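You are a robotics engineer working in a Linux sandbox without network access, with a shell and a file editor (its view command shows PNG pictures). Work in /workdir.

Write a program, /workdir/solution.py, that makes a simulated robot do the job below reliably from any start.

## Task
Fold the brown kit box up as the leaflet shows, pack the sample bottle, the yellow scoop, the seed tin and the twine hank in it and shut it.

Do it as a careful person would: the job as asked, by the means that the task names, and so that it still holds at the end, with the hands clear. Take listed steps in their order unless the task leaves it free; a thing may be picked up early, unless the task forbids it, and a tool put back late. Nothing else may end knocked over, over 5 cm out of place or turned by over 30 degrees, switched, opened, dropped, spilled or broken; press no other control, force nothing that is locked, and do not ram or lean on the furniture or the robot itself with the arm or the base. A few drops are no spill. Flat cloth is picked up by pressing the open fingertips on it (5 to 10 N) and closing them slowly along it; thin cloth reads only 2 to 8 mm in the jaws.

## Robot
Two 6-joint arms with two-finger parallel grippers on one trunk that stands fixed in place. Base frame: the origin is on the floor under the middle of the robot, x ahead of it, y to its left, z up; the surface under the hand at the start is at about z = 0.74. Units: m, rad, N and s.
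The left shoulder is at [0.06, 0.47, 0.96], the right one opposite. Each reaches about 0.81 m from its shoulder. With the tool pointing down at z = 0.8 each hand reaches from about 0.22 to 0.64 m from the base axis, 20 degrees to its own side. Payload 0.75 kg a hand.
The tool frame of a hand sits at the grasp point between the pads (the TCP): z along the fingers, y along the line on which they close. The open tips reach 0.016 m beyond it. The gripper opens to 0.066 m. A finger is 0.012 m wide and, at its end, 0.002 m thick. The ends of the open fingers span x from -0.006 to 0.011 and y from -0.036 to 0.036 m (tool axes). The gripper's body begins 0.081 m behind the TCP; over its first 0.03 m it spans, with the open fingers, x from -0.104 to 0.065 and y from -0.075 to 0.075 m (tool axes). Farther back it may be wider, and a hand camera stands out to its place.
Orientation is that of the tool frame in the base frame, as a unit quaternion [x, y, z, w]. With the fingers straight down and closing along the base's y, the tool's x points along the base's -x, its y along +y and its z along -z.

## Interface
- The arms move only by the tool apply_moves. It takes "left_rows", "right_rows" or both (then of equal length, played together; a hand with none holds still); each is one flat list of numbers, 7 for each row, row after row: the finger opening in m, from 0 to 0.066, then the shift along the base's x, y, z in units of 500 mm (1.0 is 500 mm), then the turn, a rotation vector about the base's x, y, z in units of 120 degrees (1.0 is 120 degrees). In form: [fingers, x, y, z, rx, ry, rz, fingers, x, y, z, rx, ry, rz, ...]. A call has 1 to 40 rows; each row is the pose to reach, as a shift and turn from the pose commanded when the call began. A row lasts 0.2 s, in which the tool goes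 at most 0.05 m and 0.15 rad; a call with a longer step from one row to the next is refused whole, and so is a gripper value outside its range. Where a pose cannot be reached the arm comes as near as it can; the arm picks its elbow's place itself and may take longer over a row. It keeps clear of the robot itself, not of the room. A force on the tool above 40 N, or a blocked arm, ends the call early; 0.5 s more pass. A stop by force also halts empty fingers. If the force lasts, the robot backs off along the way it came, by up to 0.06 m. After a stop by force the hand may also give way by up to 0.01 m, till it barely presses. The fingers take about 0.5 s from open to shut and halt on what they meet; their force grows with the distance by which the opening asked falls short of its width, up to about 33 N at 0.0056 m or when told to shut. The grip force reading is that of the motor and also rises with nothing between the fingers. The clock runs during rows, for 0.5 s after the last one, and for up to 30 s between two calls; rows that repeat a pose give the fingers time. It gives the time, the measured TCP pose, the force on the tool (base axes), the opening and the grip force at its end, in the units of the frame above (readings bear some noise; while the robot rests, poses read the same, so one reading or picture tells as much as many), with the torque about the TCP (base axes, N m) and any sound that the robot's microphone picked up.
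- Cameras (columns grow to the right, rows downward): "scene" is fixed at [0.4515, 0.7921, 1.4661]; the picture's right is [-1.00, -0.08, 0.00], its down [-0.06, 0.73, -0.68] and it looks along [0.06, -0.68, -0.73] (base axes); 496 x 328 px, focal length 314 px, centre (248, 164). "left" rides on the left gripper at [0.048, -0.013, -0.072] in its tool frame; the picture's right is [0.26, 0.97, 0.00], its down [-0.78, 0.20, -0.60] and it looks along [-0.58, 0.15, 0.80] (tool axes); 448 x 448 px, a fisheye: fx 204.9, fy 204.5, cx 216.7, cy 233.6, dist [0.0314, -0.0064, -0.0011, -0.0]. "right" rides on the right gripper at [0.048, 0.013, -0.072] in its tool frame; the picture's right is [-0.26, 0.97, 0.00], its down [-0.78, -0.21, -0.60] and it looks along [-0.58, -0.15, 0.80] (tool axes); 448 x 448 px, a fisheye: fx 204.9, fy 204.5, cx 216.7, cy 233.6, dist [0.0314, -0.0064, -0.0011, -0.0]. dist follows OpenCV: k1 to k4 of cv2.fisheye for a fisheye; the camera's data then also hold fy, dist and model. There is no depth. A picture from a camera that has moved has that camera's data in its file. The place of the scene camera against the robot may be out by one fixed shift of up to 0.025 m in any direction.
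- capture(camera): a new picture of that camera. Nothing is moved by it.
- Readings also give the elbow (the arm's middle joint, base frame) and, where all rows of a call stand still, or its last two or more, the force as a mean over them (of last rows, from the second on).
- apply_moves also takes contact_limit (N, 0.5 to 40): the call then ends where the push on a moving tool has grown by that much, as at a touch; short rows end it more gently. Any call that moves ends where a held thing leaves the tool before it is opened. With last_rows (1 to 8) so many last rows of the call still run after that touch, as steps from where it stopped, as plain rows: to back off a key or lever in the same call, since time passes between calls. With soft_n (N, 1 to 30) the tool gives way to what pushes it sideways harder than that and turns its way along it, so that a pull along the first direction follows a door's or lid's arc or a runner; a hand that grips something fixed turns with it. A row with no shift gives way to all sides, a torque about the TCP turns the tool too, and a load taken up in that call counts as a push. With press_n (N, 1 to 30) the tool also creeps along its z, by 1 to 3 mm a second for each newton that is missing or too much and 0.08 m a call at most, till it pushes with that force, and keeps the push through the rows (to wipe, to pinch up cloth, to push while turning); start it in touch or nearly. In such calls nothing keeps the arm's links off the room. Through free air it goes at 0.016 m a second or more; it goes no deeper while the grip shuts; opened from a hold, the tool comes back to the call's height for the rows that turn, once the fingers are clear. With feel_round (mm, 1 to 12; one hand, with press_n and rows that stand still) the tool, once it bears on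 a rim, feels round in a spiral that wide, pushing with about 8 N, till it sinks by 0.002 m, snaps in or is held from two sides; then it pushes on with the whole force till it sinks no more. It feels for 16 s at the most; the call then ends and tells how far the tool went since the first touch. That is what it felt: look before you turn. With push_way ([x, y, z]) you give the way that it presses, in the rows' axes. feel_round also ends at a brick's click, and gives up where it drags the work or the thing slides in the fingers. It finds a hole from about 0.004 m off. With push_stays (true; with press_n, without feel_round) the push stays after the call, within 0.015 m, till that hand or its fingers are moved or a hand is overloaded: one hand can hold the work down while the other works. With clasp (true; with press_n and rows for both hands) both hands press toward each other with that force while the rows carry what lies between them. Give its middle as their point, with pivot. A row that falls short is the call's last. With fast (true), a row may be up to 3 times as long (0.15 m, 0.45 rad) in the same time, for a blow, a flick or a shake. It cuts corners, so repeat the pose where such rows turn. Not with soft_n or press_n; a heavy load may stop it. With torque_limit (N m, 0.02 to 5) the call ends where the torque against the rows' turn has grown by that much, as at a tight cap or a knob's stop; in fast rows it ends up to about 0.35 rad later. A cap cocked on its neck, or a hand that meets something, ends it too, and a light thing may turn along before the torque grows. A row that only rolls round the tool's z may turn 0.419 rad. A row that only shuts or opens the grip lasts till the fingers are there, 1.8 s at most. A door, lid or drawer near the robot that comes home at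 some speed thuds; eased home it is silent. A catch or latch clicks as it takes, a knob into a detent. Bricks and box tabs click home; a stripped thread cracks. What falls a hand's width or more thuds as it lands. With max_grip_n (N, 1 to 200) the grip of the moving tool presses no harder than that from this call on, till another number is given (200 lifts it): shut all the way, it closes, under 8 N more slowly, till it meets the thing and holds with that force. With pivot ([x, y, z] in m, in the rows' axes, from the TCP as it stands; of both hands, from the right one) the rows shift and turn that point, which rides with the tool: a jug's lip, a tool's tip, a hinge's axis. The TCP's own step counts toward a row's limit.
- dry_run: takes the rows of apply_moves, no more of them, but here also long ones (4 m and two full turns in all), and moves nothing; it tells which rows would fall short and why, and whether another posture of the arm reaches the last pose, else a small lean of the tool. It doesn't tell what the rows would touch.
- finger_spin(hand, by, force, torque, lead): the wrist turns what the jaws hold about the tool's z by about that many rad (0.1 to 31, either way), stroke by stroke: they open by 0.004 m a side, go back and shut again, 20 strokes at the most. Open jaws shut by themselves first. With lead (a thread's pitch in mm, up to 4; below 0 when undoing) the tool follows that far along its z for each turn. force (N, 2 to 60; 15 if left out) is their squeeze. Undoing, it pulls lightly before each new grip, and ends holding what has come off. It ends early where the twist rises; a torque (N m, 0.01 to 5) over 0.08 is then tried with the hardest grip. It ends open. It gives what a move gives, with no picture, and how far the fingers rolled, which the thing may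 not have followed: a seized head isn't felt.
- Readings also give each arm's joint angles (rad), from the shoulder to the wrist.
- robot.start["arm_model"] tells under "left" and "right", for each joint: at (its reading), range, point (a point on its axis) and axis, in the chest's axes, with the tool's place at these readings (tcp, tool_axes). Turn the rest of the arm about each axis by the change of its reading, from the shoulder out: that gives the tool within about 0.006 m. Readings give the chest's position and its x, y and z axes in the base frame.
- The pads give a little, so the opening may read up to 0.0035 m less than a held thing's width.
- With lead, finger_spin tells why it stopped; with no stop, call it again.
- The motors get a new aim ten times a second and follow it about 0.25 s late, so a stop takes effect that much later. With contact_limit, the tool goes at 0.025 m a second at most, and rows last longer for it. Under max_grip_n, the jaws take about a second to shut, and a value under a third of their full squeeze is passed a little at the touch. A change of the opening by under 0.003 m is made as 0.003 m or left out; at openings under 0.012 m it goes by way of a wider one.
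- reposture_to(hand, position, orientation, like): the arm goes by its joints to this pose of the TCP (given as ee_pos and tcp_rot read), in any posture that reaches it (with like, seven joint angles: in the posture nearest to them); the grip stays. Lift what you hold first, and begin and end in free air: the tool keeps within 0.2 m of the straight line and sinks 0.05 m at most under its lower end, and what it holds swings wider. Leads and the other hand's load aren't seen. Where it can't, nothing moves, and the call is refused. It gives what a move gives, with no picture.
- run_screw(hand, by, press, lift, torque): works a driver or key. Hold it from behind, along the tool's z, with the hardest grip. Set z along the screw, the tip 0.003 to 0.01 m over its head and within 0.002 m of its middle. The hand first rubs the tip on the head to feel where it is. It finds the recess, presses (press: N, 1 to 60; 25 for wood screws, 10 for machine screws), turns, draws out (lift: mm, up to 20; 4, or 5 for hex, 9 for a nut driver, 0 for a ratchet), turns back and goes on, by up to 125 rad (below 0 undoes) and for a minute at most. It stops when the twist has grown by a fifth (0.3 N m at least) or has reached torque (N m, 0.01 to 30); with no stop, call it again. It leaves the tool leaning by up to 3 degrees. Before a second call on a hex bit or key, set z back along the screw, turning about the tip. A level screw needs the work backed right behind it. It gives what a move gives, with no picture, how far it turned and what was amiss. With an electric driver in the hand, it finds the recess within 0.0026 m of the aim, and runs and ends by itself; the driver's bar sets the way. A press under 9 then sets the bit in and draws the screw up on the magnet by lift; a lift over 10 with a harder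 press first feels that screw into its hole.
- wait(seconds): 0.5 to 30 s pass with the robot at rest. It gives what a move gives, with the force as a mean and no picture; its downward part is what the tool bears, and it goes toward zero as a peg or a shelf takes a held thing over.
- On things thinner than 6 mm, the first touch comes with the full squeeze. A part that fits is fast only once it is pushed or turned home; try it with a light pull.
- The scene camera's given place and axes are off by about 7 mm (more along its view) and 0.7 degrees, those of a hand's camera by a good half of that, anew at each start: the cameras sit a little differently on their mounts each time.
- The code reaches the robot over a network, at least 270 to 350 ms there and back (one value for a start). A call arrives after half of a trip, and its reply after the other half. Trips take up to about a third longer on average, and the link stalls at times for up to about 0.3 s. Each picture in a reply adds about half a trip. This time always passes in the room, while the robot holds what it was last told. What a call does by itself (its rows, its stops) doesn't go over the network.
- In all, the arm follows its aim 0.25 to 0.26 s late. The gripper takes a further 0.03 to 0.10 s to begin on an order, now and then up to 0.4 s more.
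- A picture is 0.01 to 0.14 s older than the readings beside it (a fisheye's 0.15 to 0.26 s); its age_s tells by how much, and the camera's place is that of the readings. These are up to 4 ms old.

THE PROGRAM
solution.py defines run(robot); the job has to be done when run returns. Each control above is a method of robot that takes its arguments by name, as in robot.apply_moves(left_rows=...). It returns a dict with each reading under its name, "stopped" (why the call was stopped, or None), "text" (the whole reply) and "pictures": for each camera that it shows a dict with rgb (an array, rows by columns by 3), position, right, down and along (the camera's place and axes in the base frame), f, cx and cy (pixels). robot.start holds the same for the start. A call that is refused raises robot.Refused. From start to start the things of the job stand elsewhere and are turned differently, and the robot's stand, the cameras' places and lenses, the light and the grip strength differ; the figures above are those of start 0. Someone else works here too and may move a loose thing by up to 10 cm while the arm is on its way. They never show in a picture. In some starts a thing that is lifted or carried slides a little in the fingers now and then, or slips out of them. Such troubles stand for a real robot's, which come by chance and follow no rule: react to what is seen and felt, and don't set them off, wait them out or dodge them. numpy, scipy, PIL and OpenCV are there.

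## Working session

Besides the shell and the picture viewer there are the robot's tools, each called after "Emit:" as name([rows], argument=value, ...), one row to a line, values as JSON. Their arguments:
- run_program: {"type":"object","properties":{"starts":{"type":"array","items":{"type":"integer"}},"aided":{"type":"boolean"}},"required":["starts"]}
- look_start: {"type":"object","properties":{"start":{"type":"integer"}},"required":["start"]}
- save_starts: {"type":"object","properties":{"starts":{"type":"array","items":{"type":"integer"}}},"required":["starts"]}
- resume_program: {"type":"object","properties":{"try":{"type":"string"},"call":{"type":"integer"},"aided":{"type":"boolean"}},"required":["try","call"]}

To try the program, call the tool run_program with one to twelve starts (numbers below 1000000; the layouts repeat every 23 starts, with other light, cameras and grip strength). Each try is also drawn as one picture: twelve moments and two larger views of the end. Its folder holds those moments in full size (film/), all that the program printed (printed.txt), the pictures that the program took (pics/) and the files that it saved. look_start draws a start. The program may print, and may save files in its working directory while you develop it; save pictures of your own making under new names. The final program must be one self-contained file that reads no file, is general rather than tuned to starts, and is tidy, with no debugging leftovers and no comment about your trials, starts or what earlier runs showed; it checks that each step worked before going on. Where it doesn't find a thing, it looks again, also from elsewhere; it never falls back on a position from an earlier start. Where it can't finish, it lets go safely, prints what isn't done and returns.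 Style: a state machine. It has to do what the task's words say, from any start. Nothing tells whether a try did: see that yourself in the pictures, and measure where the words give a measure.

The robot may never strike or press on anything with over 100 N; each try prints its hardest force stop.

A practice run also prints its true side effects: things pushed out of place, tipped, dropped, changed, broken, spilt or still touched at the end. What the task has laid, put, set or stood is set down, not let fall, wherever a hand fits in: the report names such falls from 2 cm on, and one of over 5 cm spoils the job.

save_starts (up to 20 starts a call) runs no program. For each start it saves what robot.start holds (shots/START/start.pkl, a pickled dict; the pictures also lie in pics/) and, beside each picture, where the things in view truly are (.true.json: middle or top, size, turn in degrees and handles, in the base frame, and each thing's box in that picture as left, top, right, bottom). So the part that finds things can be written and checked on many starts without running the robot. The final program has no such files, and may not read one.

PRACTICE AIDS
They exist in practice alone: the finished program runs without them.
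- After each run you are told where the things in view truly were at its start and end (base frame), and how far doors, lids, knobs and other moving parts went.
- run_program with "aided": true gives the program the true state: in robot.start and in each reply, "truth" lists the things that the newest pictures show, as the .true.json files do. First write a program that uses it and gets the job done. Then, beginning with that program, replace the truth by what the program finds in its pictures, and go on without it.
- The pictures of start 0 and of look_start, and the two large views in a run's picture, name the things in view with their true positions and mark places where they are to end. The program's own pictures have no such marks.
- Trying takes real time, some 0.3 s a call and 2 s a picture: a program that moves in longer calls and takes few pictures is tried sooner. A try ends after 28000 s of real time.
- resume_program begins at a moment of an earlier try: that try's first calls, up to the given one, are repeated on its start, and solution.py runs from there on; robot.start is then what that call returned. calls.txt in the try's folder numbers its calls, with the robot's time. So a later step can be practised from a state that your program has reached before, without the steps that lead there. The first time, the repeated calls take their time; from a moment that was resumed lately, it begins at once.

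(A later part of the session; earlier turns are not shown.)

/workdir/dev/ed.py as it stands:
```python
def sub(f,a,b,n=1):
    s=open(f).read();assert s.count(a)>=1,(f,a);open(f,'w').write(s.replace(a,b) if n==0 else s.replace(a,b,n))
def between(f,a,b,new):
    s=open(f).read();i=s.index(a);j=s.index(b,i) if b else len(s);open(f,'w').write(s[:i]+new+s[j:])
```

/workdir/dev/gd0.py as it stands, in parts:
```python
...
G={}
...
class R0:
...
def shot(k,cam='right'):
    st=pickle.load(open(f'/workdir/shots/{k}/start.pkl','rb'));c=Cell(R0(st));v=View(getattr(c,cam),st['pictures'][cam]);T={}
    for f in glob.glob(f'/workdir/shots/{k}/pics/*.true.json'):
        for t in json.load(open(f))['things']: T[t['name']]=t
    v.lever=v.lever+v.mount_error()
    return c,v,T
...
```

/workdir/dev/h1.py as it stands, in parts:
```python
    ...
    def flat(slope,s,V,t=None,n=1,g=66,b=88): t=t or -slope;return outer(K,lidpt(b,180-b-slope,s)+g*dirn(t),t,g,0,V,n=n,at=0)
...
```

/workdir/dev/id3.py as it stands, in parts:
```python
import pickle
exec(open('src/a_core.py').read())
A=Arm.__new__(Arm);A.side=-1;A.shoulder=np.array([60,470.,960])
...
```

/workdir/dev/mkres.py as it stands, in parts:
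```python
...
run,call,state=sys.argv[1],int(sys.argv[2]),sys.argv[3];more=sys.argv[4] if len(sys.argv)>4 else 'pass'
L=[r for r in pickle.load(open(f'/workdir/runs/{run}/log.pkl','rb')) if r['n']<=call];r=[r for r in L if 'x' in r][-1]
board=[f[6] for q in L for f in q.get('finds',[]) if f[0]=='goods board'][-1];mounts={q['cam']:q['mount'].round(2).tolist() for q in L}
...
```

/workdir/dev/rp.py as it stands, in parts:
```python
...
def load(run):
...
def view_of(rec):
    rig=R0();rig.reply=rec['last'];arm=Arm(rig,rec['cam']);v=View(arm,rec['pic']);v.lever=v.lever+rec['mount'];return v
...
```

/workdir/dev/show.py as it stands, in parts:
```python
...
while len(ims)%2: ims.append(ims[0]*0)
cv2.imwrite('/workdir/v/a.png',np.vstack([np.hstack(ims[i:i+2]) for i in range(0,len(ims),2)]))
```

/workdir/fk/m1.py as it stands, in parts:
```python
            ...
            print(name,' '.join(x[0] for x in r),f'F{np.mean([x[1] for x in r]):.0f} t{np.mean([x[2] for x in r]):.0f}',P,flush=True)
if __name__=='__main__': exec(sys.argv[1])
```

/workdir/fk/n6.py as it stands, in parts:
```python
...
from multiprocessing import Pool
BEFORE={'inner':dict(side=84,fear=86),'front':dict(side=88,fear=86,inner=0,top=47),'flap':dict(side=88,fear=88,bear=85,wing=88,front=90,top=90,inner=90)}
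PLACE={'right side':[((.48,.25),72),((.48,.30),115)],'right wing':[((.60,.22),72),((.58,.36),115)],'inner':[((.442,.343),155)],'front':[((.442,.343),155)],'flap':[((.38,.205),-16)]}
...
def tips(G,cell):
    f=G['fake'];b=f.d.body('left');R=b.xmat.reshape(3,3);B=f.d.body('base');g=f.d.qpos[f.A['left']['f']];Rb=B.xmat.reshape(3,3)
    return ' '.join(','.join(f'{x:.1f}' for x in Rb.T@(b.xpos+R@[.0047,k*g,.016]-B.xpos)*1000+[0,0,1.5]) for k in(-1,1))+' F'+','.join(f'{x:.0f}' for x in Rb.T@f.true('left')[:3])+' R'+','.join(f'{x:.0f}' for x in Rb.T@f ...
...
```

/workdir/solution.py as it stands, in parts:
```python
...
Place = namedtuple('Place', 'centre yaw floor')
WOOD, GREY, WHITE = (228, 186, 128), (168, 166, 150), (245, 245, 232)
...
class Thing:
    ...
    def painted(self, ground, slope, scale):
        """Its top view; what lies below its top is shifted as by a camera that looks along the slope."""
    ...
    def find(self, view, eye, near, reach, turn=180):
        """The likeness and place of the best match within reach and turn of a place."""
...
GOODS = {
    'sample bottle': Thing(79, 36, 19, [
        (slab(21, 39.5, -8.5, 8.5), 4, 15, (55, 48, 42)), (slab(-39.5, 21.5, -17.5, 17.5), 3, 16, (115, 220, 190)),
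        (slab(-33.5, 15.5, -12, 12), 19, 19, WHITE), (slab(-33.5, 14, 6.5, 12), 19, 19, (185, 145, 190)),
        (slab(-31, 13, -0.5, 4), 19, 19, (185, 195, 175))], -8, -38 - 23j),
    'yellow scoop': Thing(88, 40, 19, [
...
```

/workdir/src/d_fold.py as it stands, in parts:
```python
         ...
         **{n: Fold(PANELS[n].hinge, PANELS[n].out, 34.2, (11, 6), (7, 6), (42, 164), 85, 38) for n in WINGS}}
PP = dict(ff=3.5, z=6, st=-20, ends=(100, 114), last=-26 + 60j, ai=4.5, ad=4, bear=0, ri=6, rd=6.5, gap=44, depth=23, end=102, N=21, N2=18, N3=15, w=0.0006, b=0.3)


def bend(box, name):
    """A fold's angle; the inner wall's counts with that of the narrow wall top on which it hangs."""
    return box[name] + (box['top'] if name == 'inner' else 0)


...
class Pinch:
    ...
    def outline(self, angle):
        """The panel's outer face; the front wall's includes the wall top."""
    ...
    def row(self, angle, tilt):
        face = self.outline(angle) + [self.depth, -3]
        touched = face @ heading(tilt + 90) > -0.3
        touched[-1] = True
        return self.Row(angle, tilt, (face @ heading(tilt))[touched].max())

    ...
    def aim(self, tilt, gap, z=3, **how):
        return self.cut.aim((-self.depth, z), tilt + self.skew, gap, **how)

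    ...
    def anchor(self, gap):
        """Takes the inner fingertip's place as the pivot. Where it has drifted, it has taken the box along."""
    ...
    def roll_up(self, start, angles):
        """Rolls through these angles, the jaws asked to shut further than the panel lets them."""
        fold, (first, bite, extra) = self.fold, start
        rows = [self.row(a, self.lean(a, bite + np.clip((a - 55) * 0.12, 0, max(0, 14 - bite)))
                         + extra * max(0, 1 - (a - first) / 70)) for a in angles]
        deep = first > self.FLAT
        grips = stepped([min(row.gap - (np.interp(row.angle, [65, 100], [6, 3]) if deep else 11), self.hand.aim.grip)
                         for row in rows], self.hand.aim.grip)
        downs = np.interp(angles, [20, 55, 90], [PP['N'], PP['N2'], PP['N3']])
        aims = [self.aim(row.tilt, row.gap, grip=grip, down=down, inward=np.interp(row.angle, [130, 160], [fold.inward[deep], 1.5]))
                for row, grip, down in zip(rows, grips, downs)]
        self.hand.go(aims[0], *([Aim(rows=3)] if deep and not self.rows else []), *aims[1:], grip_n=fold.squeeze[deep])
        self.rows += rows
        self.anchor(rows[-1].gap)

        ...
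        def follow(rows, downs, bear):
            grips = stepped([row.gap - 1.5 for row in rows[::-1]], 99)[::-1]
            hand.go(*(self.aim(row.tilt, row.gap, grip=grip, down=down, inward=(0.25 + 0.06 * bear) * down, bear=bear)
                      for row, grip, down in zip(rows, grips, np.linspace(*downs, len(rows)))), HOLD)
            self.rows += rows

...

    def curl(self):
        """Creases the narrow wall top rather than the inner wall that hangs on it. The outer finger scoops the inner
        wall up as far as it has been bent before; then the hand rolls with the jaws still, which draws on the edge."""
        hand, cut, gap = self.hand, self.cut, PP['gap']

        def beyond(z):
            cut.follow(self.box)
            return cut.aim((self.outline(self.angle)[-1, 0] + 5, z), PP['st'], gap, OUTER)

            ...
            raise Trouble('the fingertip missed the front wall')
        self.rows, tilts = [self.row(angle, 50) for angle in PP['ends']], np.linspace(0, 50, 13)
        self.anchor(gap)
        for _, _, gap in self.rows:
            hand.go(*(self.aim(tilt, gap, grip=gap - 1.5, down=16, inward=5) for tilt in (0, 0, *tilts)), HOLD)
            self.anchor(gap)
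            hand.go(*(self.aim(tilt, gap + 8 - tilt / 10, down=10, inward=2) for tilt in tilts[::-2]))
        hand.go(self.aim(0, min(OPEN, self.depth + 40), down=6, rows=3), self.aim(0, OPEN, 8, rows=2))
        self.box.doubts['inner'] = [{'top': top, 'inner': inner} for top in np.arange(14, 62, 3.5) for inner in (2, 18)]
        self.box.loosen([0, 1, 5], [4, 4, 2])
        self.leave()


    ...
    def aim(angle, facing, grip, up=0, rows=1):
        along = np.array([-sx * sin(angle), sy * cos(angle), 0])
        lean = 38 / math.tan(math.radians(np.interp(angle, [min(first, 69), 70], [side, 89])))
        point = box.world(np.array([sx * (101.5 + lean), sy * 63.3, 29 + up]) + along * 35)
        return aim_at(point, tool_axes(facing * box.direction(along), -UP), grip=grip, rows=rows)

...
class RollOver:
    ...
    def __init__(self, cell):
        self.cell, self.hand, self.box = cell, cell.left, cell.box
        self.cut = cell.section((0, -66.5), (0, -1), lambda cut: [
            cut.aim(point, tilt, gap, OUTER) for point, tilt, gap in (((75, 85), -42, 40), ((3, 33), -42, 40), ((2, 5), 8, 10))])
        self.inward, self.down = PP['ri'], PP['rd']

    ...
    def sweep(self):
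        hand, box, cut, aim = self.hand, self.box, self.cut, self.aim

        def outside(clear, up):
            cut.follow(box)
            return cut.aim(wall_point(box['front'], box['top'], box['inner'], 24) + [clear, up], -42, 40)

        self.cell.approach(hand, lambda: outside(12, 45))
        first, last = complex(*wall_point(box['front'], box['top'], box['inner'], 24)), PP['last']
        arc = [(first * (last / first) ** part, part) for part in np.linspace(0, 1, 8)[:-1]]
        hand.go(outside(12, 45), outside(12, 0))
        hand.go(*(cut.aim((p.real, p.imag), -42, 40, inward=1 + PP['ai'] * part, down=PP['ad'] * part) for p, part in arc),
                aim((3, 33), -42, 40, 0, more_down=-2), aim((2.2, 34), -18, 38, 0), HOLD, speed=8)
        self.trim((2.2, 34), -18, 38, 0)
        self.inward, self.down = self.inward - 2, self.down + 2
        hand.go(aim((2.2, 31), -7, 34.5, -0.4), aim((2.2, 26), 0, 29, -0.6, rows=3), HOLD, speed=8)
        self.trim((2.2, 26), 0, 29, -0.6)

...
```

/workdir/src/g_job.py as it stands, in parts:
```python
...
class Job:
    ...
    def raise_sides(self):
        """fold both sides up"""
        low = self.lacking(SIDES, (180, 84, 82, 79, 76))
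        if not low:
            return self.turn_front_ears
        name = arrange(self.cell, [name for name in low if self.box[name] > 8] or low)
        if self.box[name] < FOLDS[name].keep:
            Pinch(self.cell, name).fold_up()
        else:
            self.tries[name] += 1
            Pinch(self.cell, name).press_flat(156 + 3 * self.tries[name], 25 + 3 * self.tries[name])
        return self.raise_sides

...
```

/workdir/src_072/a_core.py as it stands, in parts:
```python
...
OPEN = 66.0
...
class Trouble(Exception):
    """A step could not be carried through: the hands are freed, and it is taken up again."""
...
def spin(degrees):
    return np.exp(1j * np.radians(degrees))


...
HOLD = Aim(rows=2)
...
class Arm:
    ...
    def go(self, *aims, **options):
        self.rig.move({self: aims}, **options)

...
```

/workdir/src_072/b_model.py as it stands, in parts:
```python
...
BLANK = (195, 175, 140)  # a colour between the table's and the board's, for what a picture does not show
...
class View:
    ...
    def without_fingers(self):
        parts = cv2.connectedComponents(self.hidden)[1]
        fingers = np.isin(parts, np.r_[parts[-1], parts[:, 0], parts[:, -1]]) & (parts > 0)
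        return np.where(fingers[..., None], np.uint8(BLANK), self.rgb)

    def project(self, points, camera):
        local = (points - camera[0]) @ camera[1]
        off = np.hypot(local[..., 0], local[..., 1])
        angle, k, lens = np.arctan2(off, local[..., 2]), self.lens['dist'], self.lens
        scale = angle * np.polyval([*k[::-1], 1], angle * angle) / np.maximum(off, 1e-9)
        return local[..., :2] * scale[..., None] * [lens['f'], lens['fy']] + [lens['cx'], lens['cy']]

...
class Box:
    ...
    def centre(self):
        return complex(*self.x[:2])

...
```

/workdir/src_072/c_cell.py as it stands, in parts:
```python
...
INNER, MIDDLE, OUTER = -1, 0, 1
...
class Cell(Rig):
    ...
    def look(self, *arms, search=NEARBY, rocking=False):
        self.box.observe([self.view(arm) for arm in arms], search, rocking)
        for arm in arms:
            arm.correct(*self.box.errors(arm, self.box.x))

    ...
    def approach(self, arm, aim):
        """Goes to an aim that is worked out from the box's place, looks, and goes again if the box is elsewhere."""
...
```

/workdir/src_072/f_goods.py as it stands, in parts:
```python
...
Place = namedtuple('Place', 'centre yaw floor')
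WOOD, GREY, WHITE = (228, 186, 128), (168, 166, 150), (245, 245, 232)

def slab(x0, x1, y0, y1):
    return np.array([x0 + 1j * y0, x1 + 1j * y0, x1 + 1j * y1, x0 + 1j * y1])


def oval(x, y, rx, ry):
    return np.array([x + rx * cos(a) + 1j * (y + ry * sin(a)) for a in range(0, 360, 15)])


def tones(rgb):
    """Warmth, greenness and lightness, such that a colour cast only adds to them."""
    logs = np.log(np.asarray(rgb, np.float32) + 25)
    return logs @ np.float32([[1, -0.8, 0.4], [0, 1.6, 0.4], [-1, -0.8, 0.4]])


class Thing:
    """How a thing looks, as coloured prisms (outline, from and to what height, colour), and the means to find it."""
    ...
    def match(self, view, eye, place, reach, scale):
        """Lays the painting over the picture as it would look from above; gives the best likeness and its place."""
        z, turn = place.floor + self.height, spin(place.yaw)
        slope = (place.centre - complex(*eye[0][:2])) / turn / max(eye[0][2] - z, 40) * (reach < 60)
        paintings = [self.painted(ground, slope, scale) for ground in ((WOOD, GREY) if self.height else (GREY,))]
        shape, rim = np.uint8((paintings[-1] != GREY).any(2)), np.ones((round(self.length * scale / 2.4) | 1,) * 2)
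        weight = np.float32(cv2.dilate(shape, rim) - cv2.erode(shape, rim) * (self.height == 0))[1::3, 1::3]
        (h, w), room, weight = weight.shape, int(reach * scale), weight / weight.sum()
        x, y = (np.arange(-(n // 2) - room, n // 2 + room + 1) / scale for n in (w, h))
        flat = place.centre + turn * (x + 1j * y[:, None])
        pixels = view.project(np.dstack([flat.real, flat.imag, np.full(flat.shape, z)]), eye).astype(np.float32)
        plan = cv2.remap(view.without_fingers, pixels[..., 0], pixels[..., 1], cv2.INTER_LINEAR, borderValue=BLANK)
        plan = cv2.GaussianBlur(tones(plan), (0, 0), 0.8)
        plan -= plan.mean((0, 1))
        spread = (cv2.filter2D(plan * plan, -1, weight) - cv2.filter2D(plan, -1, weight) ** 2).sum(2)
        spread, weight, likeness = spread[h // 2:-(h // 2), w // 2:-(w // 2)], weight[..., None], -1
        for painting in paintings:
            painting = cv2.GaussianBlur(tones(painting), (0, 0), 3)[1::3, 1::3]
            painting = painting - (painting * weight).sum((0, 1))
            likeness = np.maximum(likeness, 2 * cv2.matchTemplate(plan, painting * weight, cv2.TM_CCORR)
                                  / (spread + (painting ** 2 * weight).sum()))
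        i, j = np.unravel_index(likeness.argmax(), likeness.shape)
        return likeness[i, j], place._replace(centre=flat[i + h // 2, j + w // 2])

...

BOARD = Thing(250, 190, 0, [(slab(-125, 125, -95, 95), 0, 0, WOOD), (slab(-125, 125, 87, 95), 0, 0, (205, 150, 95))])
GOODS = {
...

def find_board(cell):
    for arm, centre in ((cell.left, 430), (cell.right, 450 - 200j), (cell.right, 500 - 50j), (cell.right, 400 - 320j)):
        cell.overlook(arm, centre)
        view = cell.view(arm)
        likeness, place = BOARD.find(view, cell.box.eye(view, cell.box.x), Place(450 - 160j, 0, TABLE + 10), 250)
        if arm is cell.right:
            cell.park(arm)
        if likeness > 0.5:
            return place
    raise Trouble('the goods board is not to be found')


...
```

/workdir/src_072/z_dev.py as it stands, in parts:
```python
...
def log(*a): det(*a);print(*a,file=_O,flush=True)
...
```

```bash
cd /workdir && python - <<'E'
import sys;sys.path.insert(0,'dev')
from ed import *
f='src/d_fold.py'
between(f,"    def curl(self):","        self.box.doubts['inner'] =",'''    def scoop(self, gap):
        """Lifts the inner wall with the outer finger, till the other can stand on the front wall."""
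        hand, cut = self.hand, self.cut

        def beyond(z):
            cut.follow(self.box)
            return cut.aim((self.outline(self.angle)[-1, 0] + 5, z), -25, gap, OUTER)

        self.cell.approach(hand, lambda: beyond(55))
        way = [beyond(55), beyond(6), cut.aim((9, 6), -25, gap, OUTER, inward=4, down=2, rows=7)]
        for inward in (4, 2.5, 1):
            hand.go(*way, cut.aim((-21, 3), 0, gap, inward=inward, down=4, rows=4),
                    cut.aim((-21, 3), 0, gap, inward=inward, down=15, rows=2), HOLD)
            self.cell.look(hand)
            cut.follow(self.box)
            self.depth = -cut.tips(hand)[0][0]
            if self.depth < 27:
                break
            way = [cut.aim((-21, 5), 0, gap, inward=2, rows=2), cut.aim((-17, 6), 0, gap, rows=2)]
        if not 7 < self.depth < 38:
            raise Trouble('the fingertip missed the front wall')

    def curl(self):
        """Creases the narrow wall top rather than the inner wall that hangs on it: the hand rolls with its jaws still,
        which draws the edge upward while bending it over."""
        self.scoop(42)
        self.rows, tilts = [self.row(angle, 50) for angle in (100, 116)], np.linspace(0, 50, 13)
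        self.anchor(42)
        for _, _, gap in self.rows:
            self.hand.go(*(self.aim(tilt, gap, grip=gap - 1.5, down=16, inward=5) for tilt in (0, 0, *tilts)), HOLD)
            self.anchor(gap)
            self.hand.go(*(self.aim(tilt, gap + 8 - tilt / 10, down=10, inward=2) for tilt in tilts[::-2]))
        self.hand.go(self.aim(0, min(OPEN, self.depth + 40), down=6, rows=3), self.aim(0, OPEN, 8, rows=2))
''')
sub(f,"[{'top': top, 'inner': inner} for top in np.arange(14, 62, 3.5) for inner in (2, 18)]","[{'top': top, 'inner': inner} for top in np.arange(14, 66, 3.5) for inner in (2, 22)]")
sub(f,"PP['last']","-26 + 60j");sub(f,"PP['ai']","4.5");sub(f,"PP['ad']","4");sub(f,"PP['ri'], PP['rd']","6, 6.5")
sub(f,"[PP['N'], PP['N2'], PP['N3']]","[21, 18, 15]");sub(f,"PP['N']","21",0)
between(f,"PP = dict(","\n\ndef bend","")
f='src/a_core.py'
sub(f,"PP['w']","0.0006");sub(f,"PP['b']","0.3")
sub('src/g_job.py',"(180, 84, 82, 79, 76)","(180, 86, 85, 82, 78)")
E
grep -n "PP" src/*.py; cd fk; python m1.py "study([{}],'inner',[0,3,6,9,12,15,1,2])"; python n9.py "study([dict(side=86,TI=(53,1)),dict(side=86,TI=(33,27))],range(10))"; sed -i "s/'front':dict(side=88,fear=86,inner=0,top=47)/'front':dict(side=88,fear=86,inner=27,top=36)/" n6.py; python n6.py "study([{}],'front',range(8))"; cat ../dev/gd5.py
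```

```text
inner d15:0/32/27 d20:0/36/21 d17:0/37/18 d14:1/31/27 d20:0/31/27 d15:0/38/20 d18:0/53/0 d26:0/46/12 F31 t38 {}
10 [1]53/1:rok F31 t34 {'side': 86, 'TI': (53, 1)}
10 [1]33/27:rok [3]33/27:rok [6]33/27:rok [7]33/27:rok [8]33/27:rok [9]33/27:rok F32 t40 {'side': 86, 'TI': (33, 27)}
front 43(T37) 42(T37) 44(T38) 42(T38) 45(T37) 42(T37) 45(T37) 43(T37) F31 t42 {}
from gd0 import *
import time
for k in range(23):
    c,v,T=shot(k);g=[T[n] for n in GOODS];m=np.mean([complex(*t['centre'][:2]) for t in g])*1000;t0=time.time()
    c.board=Place(m,g[0]['yaw'],750);c.box.x[6+NUMBER['back']]=42
    for n in SIDES+FRONT_EARS+BACK_EARS+WINGS+('front','top','inner'): c.box.x[6+NUMBER[n]]=90
    s=c.station(BY_RIDGE);c.box.moved(*s,1);P=Packer(c);out=[f'{s[0].real:.0f},{s[0].imag:.0f},{s[1]:.0f}']
    P.places={n:Place(complex(*T[n]['centre'][:2])*1000,T[n]['yaw'],750) for n in GOODS}
    try:
      for _ in range(9):
        loose=[n for n in GOODS if n not in P.packed]
        if not loose: break
        n=P.next_good();st,arm,gr,fin=P.plan(n)
        if fin: P.packed.add(n);P.places[n]=P.slots(n)[0];out.append(f'L{gr.lean}')
        else: r=P.places[n]=P.relay_place(n,arm,gr);out.append(f'{arm.name[0]}{gr.lean}/{gr.skew}>{r.centre.real:.0f},{r.centre.imag:.0f}'+'b'*int(r.floor>745))
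    except Trouble as t: out.append(str(t))
    print(k,*out,f'{time.time()-t0:.1f}s')
```

```bash
cd /workdir && cat > dev/gd6.py <<'E'
# likeness at the true place of each good in the logged goods pictures; sheet of the poorest
from rp import *
import pickle
def floor(t): return t['centre'][2]*1000-9.3
def cases(runs):
    out=[]
    for run in runs:
        for i,rec in enumerate(load(run)):
            fs=[f for f in rec.get('finds',[]) if f[0] in GOODS]
            if not fs: continue
            v=view_of(rec);seen=set()
            for f in fs:
                if f[0] in seen or f[0] not in rec['T']: continue
                seen.add(f[0]);out.append((run,i,rec,v,f))
    return out
def plan(v,eye,t,z,s=2.2,W=230,H=130):
    x,y=np.arange(W)-W/2,np.arange(H)-H/2;flat=complex(*t['centre'][:2])*1000+spin(t['yaw'])*(x+1j*y[:,None])/s
    px=v.project(np.dstack([flat.real,flat.imag,np.full(flat.shape,z)]),eye).astype(np.float32);return cv2.remap(v.rgb,px[...,0],px[...,1],cv2.INTER_LINEAR)
if __name__=='__main__':
    R={n:[] for n in GOODS}
    for run,i,rec,v,f in cases(sys.argv[1:]):
        n,eye=f[:2];t=rec['T'][n]
        if n not in rec['fresh']: continue
        l,p=GOODS[n].find(v,eye,Place(complex(*t['centre'][:2])*1000,t['yaw'],floor(t)),14,0)
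        im=plan(v,eye,t,floor(t)+19);cv2.putText(im,f"{run[-2:]}:{i} {l:.2f} r{f[3]} h{eye[0][2]-floor(t):.0f}",(2,12),0,0.42,(255,0,0),1);R[n].append((l,im,f[3]))
    rows=[]
    for n,r in R.items():
        r.sort(key=lambda a:a[0]);print(n,' '.join(f'{a[0]*100:.0f}'+{190:'s',35:'h',16:'g',30:'c'}.get(a[2],'?') for a in r))
        pick=[r[k][1] for k in np.r_[np.arange(8),np.linspace(9,len(r)-1,4).astype(int)]];rows+=[np.hstack(pick[:6]),np.hstack(pick[6:])]
    cv2.imwrite('/workdir/v/a.png',np.vstack(rows)[...,::-1])
E
cd dev && python gd6.py 072_start{23,24,25,28,33,42}
```

```text
sample bottle 33s 37g 42g 50g 52g 53g 53g 56g 56g 59c 60g 61c 62c 62c 64g 67g 69s 70h 71s 71h 71c 75c 75c 76h 76h 76h 77c 77h 79s 79h 79h 81c 82h 82c 82h 83s 83c 83h 83h 84s 84h 85s 86s 87c 87s 87s
yellow scoop 59g 60g 60h 61g 63g 64g 64g 70g 72g 72g 73s 73h 74g 76s 77c 77g 78h 78c 79c 79c 79h 80c 80c 81h 82c 82s 83s 83h 84s 84h 85h 85h 85c 85c 87h 87c 87h 88c 88h 88h 88c 88s
seed tin 25g 27g 28g 32s 36g 37g 52g 54g 54g 55g 59c 60g 62g 62c 62c 62c 66c 66c 68c 69h 69h 70c 71h 71h 71s 73h 73c 73s 74h 77c 78h 78s 79s 80h 81h 81h 82c 82s 83c 85h 86s
twine hank 30g 34g 41c 42c 43c 44g 46c 47g 50c 50g 50c 50g 51g 53g 53g 56g 57g 58c 59g 60c 60c 62c 63c 65c 67h 67h 72h 72h 73h 74h 76s 76s 77h 77s 78h 83h 83h 83h 84s 86s 87h 87s 89h
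```

View /workdir/v/a.png

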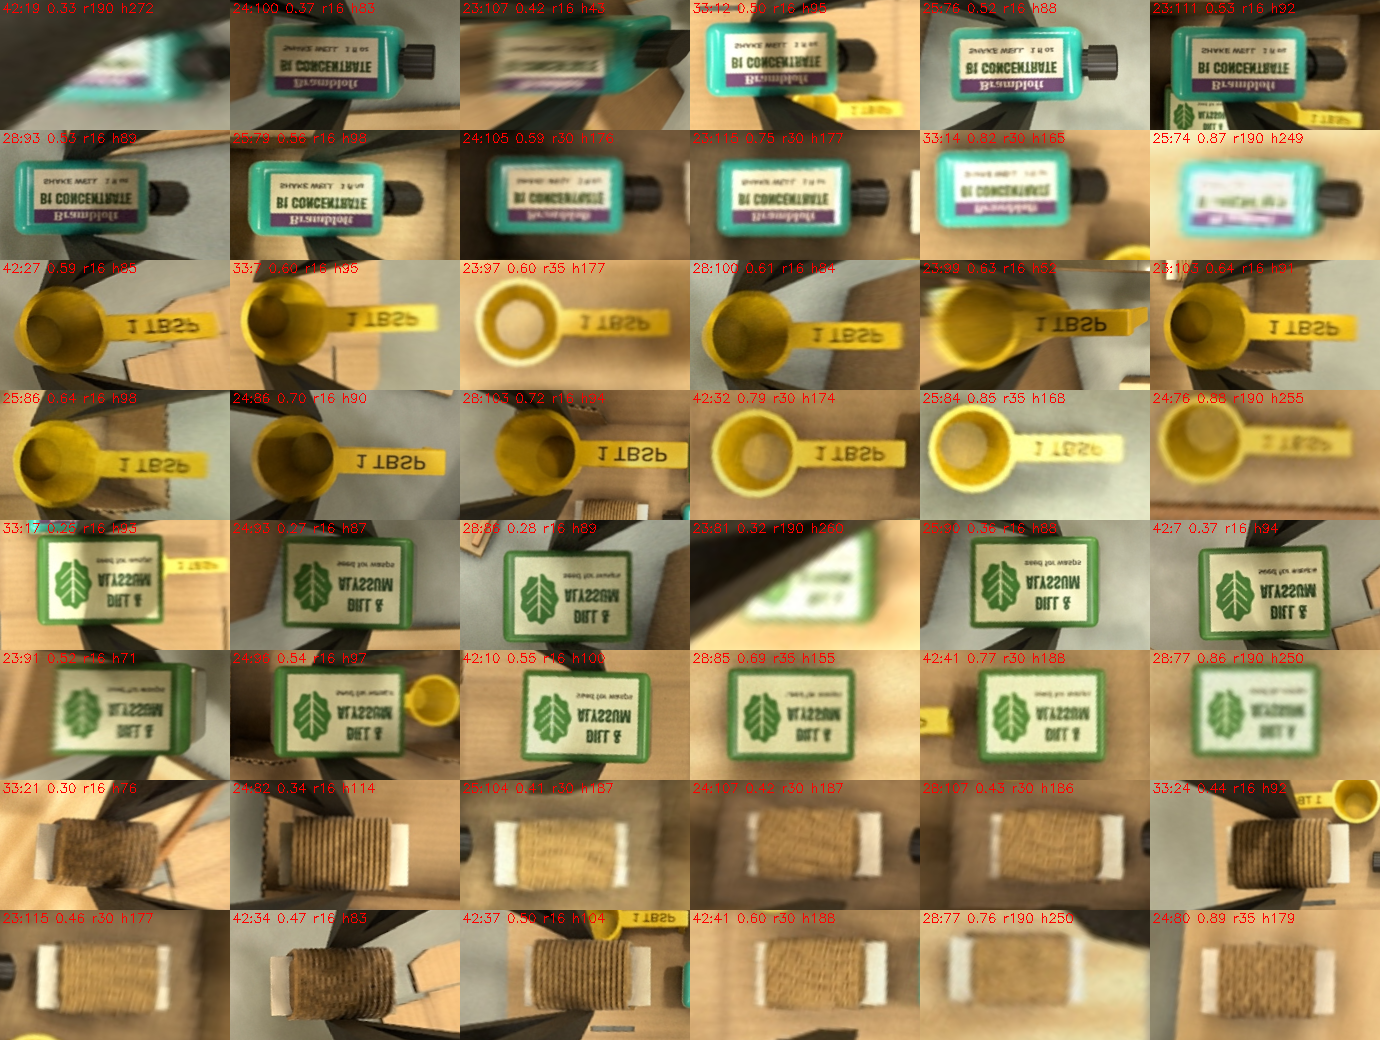

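```bash
cd /workdir && cat dev/gd0.py && cat > dev/gd7.py <<'E'
# mean rectified pictures of the resting goods beside their paintings
from gd6 import *
RUNS=[f'072_start{k}' for k in (23,24,25,28,33,42)]+[os.path.basename(d) for d in sorted(glob.glob('/workdir/runs/07[4-9]_*')) if os.path.exists(d+'/log.pkl')]
def views():
    out=[]
    for run in RUNS:
        for i,rec in enumerate(load(run)):
            fs=[f for f in rec.get('finds',[]) if f[0] in GOODS and f[3]!=8]
            if fs: out.append((run,i,rec,view_of(rec),fs[0][1],fs))
    return out
if __name__=='__main__':
    V=views();rows=[]
    for n,g in GOODS.items():
        A=[];B=[]
        for run,i,rec,v,eye,fs in V:
            if n in rec['fresh'] and fs[0][0]==n and fs[0][3] in(35,30):
                t=dict(rec['T'][n]);l,p=g.find(v,eye,Place(complex(*t['centre'][:2])*1000,t['yaw'],floor(t)),14,0);z=floor(t);t['centre']=[p.centre.real/1000,p.centre.imag/1000];t['yaw']=p.yaw
                (A if z>747 else B).append(plan(v,eye,t,z+g.height,3,330,180))
        pa=g.painted(WOOD,0,1);P=np.full((180,330,3),WOOD,np.uint8);h,w=pa.shape[:2];pa=pa[:,max(0,(w-330)//2):][:,:330];h,w=pa.shape[:2];P[90-h//2:90-h//2+h,165-w//2:165-w//2+w]=pa
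        M=np.mean(A,0);rows.append(np.hstack([M,np.mean(B,0),P]));ids=np.zeros((180,330),np.uint8)
        for k,part in enumerate(g.parts): q=part[0]*3+165+90j;cv2.fillConvexPoly(ids,np.int32(np.c_[q.real,q.imag]),k+1)
        L=np.log(np.array(A)+25.).mean(0);LB=np.log(np.array(B)+25.).mean(0)
        for X in (L,LB): print(n,len(A),len(B),[tuple(int(c) for c in np.exp(X[cv2.erode(np.uint8(ids==k),np.ones((3,3)))>0].mean(0))-25) for k in np.unique(ids) if (ids==k).sum()>50])
    cv2.imwrite('/workdir/v/a.png',np.uint8(np.vstack(rows))[...,::-1])
E
cd dev && python gd7.py
```

```text
import sys,json,glob,pickle;sys.path.insert(0,'/workdir/dev')
import numpy as np,cv2
G={}
for f in sorted(glob.glob('/workdir/src/[a-f]_*.py')): exec(compile(open(f).read(),f,'exec'),G)
globals().update({k:v for k,v in G.items() if not k.startswith('__')})
class R0:
    def __init__(s,st): s.start=st
def shot(k,cam='right'):
    st=pickle.load(open(f'/workdir/shots/{k}/start.pkl','rb'));c=Cell(R0(st));v=View(getattr(c,cam),st['pictures'][cam]);T={}
    for f in glob.glob(f'/workdir/shots/{k}/pics/*.true.json'):
        for t in json.load(open(f))['things']: T[t['name']]=t
    v.lever=v.lever+v.mount_error()
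    return c,v,T
def rect(c,v,centre,yaw,z,w,h,s=1,im=None):
    x,y=np.meshgrid(np.arange(-w,w,1/s),np.arange(h,-h,-1/s));q=centre+spin(yaw)*(x+1j*y)
    px=v.project(np.stack([q.real,q.imag,q.real*0+z],-1),c.box.eye(v,c.box.x)).astype(np.float32)
    return cv2.remap(v.rgb if im is None else im,px[...,0],px[...,1],cv2.INTER_CUBIC)
if __name__=='__main__':
    ims=[]
    for k in (0,2,4,5,6,9,12,14,16,19,21,22):
        c,v,T=shot(k);g=[T[n] for n in ('sample bottle','yellow scoop','seed tin','twine hank')]
        ims.append(rect(c,v,np.mean([complex(*t['centre'][:2]) for t in g])*1000,g[0]['yaw'],762,150,115,1.2))
    cv2.imwrite('/workdir/v/a.png',np.vstack([np.hstack(ims[i:i+4]) for i in (0,4,8)])[...,::-1])
sample bottle 6 19 [(169, 138, 90), (64, 65, 48), (96, 157, 123), (205, 198, 160), (121, 99, 104), (133, 134, 90)]
sample bottle 6 19 [(125, 109, 78), (63, 57, 42), (87, 161, 133), (218, 220, 190), (143, 119, 128), (156, 159, 115)]
yellow scoop 7 12 [(178, 144, 92), (220, 180, 53), (208, 174, 57), (150, 109, 8), (134, 99, 19)]
yellow scoop 7 12 [(149, 130, 93), (227, 197, 75), (221, 196, 87), (161, 119, 10), (156, 120, 33)]Traceback (most recent call last):
  File "/workdir/dev/gd7.py", line 19, in <module>
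    pa=g.painted(WOOD,0,1);P=np.full((180,330,3),WOOD,np.uint8);h,w=pa.shape[:2];pa=pa[:,max(0,(w-330)//2):][:,:330];h,w=pa.shape[:2];P[90-h//2:90-h//2+h,165-w//2:165-w//2+w]=pa
                                                                                                                                      ~^^^^^^^^^^^^^^^^^^^^^^^^^^^^^^^^^^^^^^^
ValueError: could not broadcast input array from shape (183,237,3) into shape (1,237,3)
```

View /workdir/v/a.png

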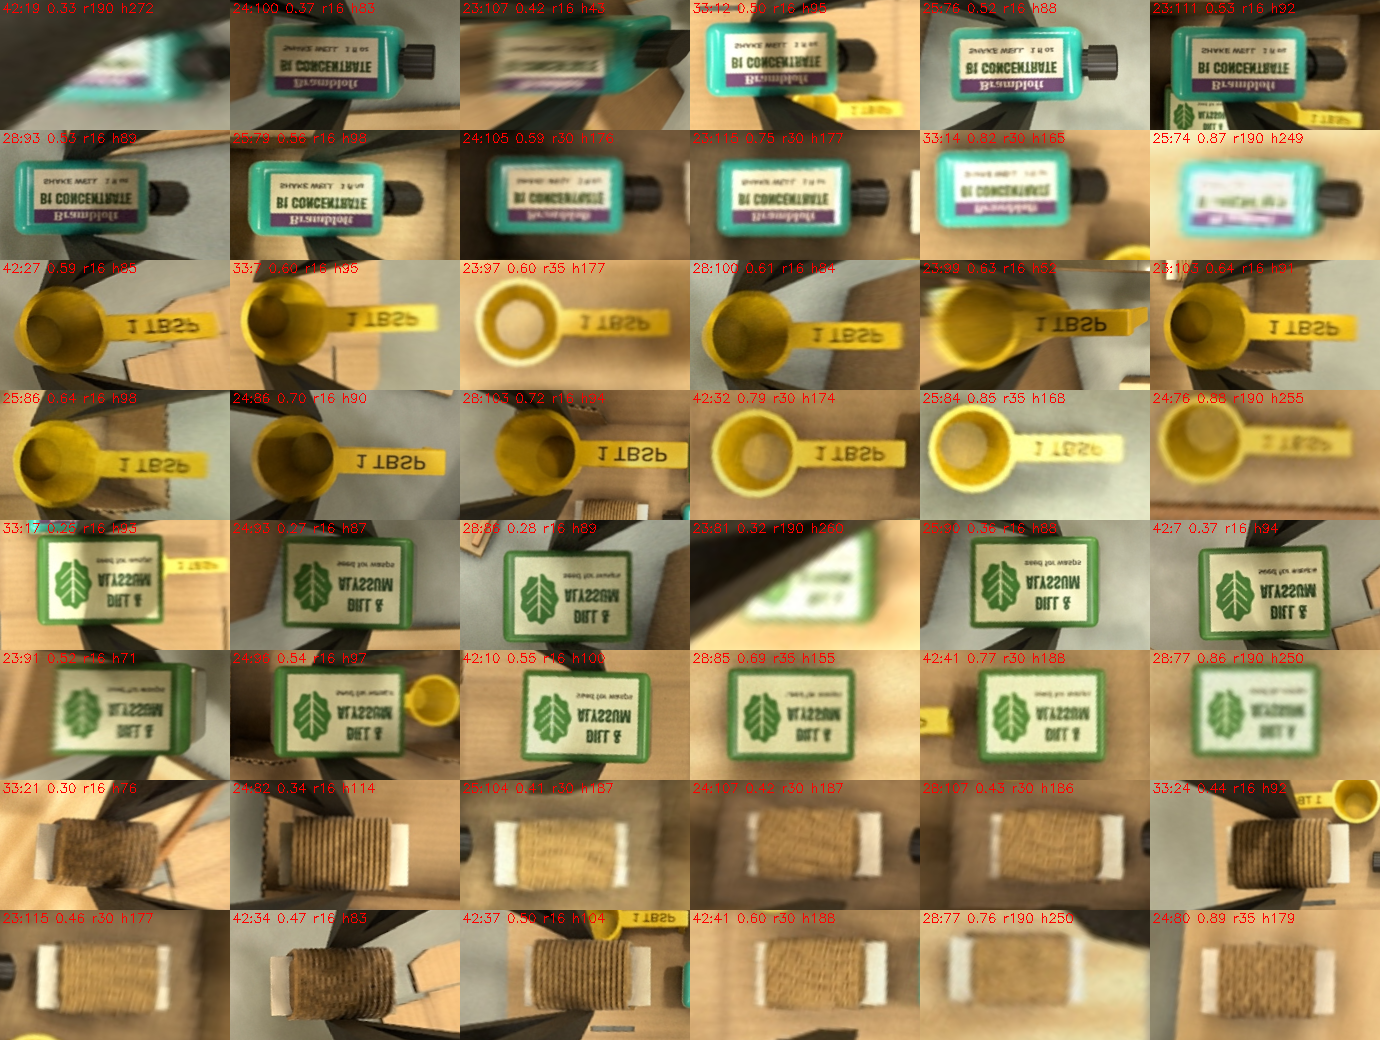

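```bash
cd /workdir/dev && sed -i 's/\[:,:330\];h,w=/[:179,:330];h,w=/' gd7.py && python gd7.py | tail -4
```

```text
seed tin 6 11 [(190, 155, 100), (100, 118, 58), (207, 204, 151), (106, 139, 70), (115, 124, 79), (136, 142, 94)]
seed tin 6 11 [(136, 119, 85), (99, 124, 65), (224, 225, 180), (125, 162, 88), (141, 154, 105), (162, 171, 122)]
twine hank 9 10 [(203, 165, 109), (197, 165, 117), (149, 111, 62)]
twine hank 9 10 [(146, 126, 89), (180, 158, 119), (148, 112, 62)]
```

View /workdir/v/a.png

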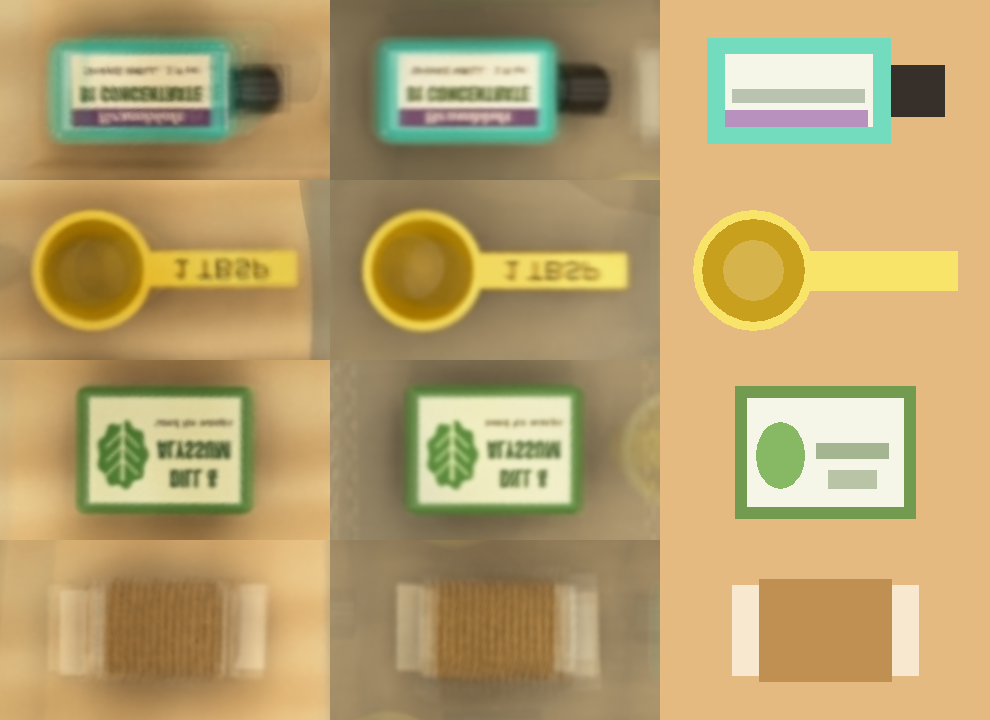

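```bash
cd /workdir && python - <<'E'
import sys;sys.path.insert(0,'dev')
from ed import *
f='src/f_goods.py'
sub(f,"WOOD, GREY, WHITE = (228, 186, 128), (168, 166, 150), (245, 245, 232)","WOOD, CARD, SHADE, GREY = GROUNDS = (212, 172, 116), (145, 112, 72), (90, 70, 48), (155, 153, 136)\nLABEL = 228, 226, 188\nTW=[1,1.6,0.4,0,0]")
sub(f,"((WOOD, GREY) if self.height else (GREY,))","(GROUNDS if self.height else [GREY])")
sub(f,"np.float32([[1, -0.8, 0.4], [0, 1.6, 0.4], [-1, -0.8, 0.4]])","(np.float32([[1, -0.5, 1], [0, 1, 1], [-1, -0.5, 1]])*np.float32(TW[:3]))")
between(f,"BOARD = Thing(","\n\ndef find_board",'''BOARD = Thing(250, 190, 0, [(slab(-125, 125, -95, 95), 0, 0, WOOD), (slab(-125, 125, 87, 95), 0, 0, (190, 138, 86))])
GOODS = {
    'sample bottle': Thing(79, 36, 19, [
        (slab(21, 39.5, -8.5, 8.5), 4, 15, (48, 42, 36)), (slab(-39.5, 21.5, -17.5, 17.5), 3, 16, (75, 185, 155)),
        (slab(-33, 15, -12, 12), 19, 19, LABEL), (slab(-32, 14, 6.5, 12), 19, 19, (138, 96, 132)),
        (slab(-30, 12, -0.5, 4), 19, 19, (155, 160, 122))], -8, -38 - 23j),
    'yellow scoop': Thing(88, 40, 19, [
        (oval(-24, 0, 16, 16), 0, 10, (210, 170, 40)), (oval(-24, 0, 20, 20), 16, 19, (232, 200, 72)),
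        (slab(-6, 44, -6, 6), 17, 19, (228, 196, 70)), (oval(-24, 0, 17, 17), 19, 19, (165, 122, 12)),
        (oval(-24, 0, 10, 10), 8, 8, (175, 140, 58))], -24, 36 + 27j),
    'seed tin': Thing(60, 44, 18, [
        (slab(-29.5, 29.5, -21.5, 21.5), 0, 18, (85, 130, 58)), (slab(-26, 26, -18, 18), 18, 18, LABEL),
        (oval(-14.5, 1.5, 8.5, 11), 18, 18, (115, 160, 80)), (slab(-3, 23, -3, 3), 18, 18, (138, 152, 104)),
        (slab(2, 18, 6, 12), 18, 18, (155, 168, 120))], 0, -51 + 27j),
    'twine hank': Thing(62, 35, 18, [
        (slab(-31, 31, -15, 15), 9, 9, (222, 204, 174)), (slab(-22, 22, -17, 17), 4, 15, (160, 120, 66))], 0, 47 - 23j)}
''')
sub(f,'''        plan -= plan.mean((0, 1))
        spread = (cv2.filter2D(plan * plan, -1, weight) - cv2.filter2D(plan, -1, weight) ** 2).sum(2)
        spread, weight, likeness = spread[h // 2:-(h // 2), w // 2:-(w // 2)], weight[..., None], -1
        for painting in paintings:
            painting = cv2.GaussianBlur(tones(painting), (0, 0), 3)[1::3, 1::3]
            painting = painting - (painting * weight).sum((0, 1))
            likeness = np.maximum(likeness, 2 * cv2.matchTemplate(plan, painting * weight, cv2.TM_CCORR)
                                  / (spread + (painting ** 2 * weight).sum()))
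''','''        mean, square = (cv2.filter2D(image, -1, weight)[h // 2:-(h // 2), w // 2:-(w // 2)] for image in (plan, plan ** 2))
        spread, weight, likeness = (square - mean ** 2).sum(2), weight[..., None], -1
        for painting in paintings:
            painting = cv2.GaussianBlur(tones(painting), (0, 0), 3)[1::3, 1::3]
            tone = (painting * weight).sum((0, 1))
            painting, cast = painting - tone, (mean - tone) ** 2 @ [TW[3], TW[4], 0]
            likeness = np.maximum(likeness, 2 * cv2.matchTemplate(plan, painting * weight, cv2.TM_CCORR)
                                  / (spread + (painting ** 2 * weight).sum() + cast))
''')
sub(f,"np.log(np.asarray(rgb, np.float32) + 25)","np.log(np.asarray(rgb, np.float32) / 150 + 1 / 6)")
E
cat > dev/gd8.py <<'E'
# true vs false likeness over all logged goods views and the start shots
from gd7 import *
import gd0,time
from multiprocessing import Pool
cv2.setNumThreads(1)
V=[(f'{run[-2:]}:{i}',v,eye,rec['T'],fs[0][0] if fs[0][3]==16 else None) for run,i,rec,v,eye,fs in views()]
V=V[::int(os.environ.get('STEP',2))]
for k in range(0,23,2):
    c,v,T=gd0.shot(k);V.append((f's{k}',v,c.box.eye(v,c.box.x),T,None))
def visible(v,eye,t,g):
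    q=complex(*t['centre'][:2])*1000+spin(t['yaw'])*slab(-g.length/2-3,g.length/2+3,-g.width/2-3,g.width/2+3);px=v.project(np.c_[q.real,q.imag,[t['centre'][2]*1000+5]*4],eye)
    ray=np.array(t['centre'])*1000-eye[0]
    return px.min()>2 and px.max()<445 and not (v.without_fingers[np.int32(px[:,1]),np.int32(px[:,0])]==BLANK).all(1).any() and -ray[2]>0.72*np.linalg.norm(ray)
def work(a):
    k,tw=a;G['TW'][:]=tw;tag,v,eye,T,held=V[k];out=[]
    for n,g in GOODS.items():
        t=T[n];c=complex(*t['centre'][:2])*1000
        if n==held or visible(v,eye,t,g) and not held: out.append((n,'g' if held else 'p',g.find(v,eye,Place(c,t['yaw'],floor(t)),20,0)[0],tag))
        if not held:
            foot=eye[0]+eye[1][:,2]*(760-eye[0][2])/eye[1][2,2]*0.4
            v2=R0();v2.project=v.project;v2.without_fingers=v.without_fingers.copy()
            q=c+spin(t['yaw'])*slab(-g.length/2-10,g.length/2+10,-g.width/2-10,g.width/2+10);m=np.zeros((448,448),np.uint8);cv2.fillConvexPoly(m,np.int32(v.project(np.c_[q.real,q.imag,[t['centre'][2]*1000+3]*4],eye)),1)
            v2.without_fingers=cv2.inpaint(v2.without_fingers,m,2,cv2.INPAINT_TELEA)
            l,p=g.find(v2,eye,Place(complex(*foot[:2]),0,748),170)
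            if abs(p.centre-c)>20: out.append((n,'n',l,tag))
    return out
def study(tws):
  with Pool(2) as pool:
    for tw in tws:
        t0=time.time();r=sum(pool.map(work,[(k,tw) for k in range(len(V))]),[]);print(tw,f'{time.time()-t0:.0f}s')
        for n in GOODS:
            p,q,g=(sorted((x[2],x[3]) for x in r if x[:2]==(n,kind)) for kind in 'png')
            print(' ',n[-4:],len(p),'pos',*[f'{a*100:.0f}({b})' for a,b in p[:4]],*(np.percentile([a for a,_ in p],[15,50])*100).round(),'neg',*[f'{a*100:.0f}({b})' for a,b in q[:-4:-1]],*(np.percentile([a for a,_ in q],[85,50])*100).round(),'held',*(np.percentile([a for a,_ in g],[0,50])*100).round())
if __name__=='__main__': exec(sys.argv[1])
E
cd dev; python gd8.py "study([[1,1.6,.4,0,0],[1,2.6,.33,.5,1]])"
```

```text
[1, 1.6, 0.4, 0, 0] 258s
  ttle 29 pos 64(s8) 70(s20) 71(25:81) 71(s22) 72.0 78.0 neg 59(25:104) 58(28:107) 58(24:107) 51.0 46.0 held 39.0 51.0
  coop 29 pos 22(s10) 63(s4) 63(23:97) 67(s2) 71.0 80.0 neg 60(s8) 55(s0) 55(23:109) 50.0 44.0 held 65.0 75.0
   tin 29 pos 44(s8) 68(s12) 71(s20) 72(25:89) 73.0 80.0 neg 55(s4) 54(23:81) 53(25:95) 51.0 43.0 held 31.0 57.0
  hank 32 pos 57(23:113) 58(24:84) 58(28:98) 62(33:28) 70.0 78.0 neg 82(23:101) 82(25:91) 81(25:77) 71.0 56.0 held 32.0 55.0
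[1, 2.6, 0.33, 0.5, 1] 257s
  ttle 29 pos 55(s8) 61(s18) 64(s2) 64(s22) 66.0 77.0 neg 46(25:104) 45(24:107) 43(28:107) 39.0 30.0 held 38.0 47.0
  coop 29 pos 9(s10) 59(s2) 60(s8) 61(s4) 69.0 80.0 neg 51(s8) 51(s0) 51(s22) 27.0 22.0 held 68.0 75.0
   tin 29 pos 40(s8) 55(s12) 58(s16) 58(s20) 61.0 72.0 neg 43(28:107) 42(23:113) 42(23:81) 39.0 31.0 held 35.0 52.0
  hank 32 pos 58(23:113) 60(28:98) 62(24:84) 64(33:28) 70.0 75.0 neg 79(s8) 73(23:101) 73(25:91) 66.0 51.0 held 34.0 53.0
```

```bash
cd /workdir/dev && sed -i "s/out.append((n,'n',l,tag))/out.append((n,'n',l,tag,plan(v2_(v2),eye,dict(centre=[p.centre.real\/1e3,p.centre.imag\/1e3],yaw=p.yaw),766,1.6)))/; s/,20,0)\[0\],tag))/,20,0)[0],tag,plan(v,eye,t,floor(t)+18,1.6)))/" gd8.py && python - <<'E'
from ed import *
sub('gd8.py',"def work(a):","def v2_(v): v.rgb=v.without_fingers;return v\nONLY=os.environ.get('ONLY','')\ndef work(a):")
sub('gd8.py',"        t=T[n];c=","        if ONLY not in n: continue\n        t=T[n];c=")
sub('gd8.py',"        for n in GOODS:\n","        rows=[]\n        for n in GOODS:\n            if ONLY not in n: continue\n            for kind,sg in (('p',1),('n',-1)):\n                xs=sorted((x for x in r if x[:2]==(n,kind)),key=lambda x:sg*x[2])[:12 if ONLY else 6]\n                for x in xs: cv2.putText(x[4],f'{x[3]} {x[2]:.2f}',(2,12),0,.45,(255,0,0))\n                rows+=[np.hstack([x[4] for x in xs[k:k+6]]) for k in range(0,len(xs),6)]\n            cv2.imwrite('/workdir/v/a.png',np.vstack(rows)[...,::-1])\n")
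E
ONLY=hank python gd8.py "study([[1,2.2,.36,.2,.4]])"
```

```text
[1, 2.2, 0.36, 0.2, 0.4] 71s
  hank 32 pos 58(23:113) 59(28:98) 60(24:84) 63(33:28) 71.0 77.0 neg 80(s8) 78(23:101) 78(25:91) 70.0 54.0 held 31.0 55.0
```

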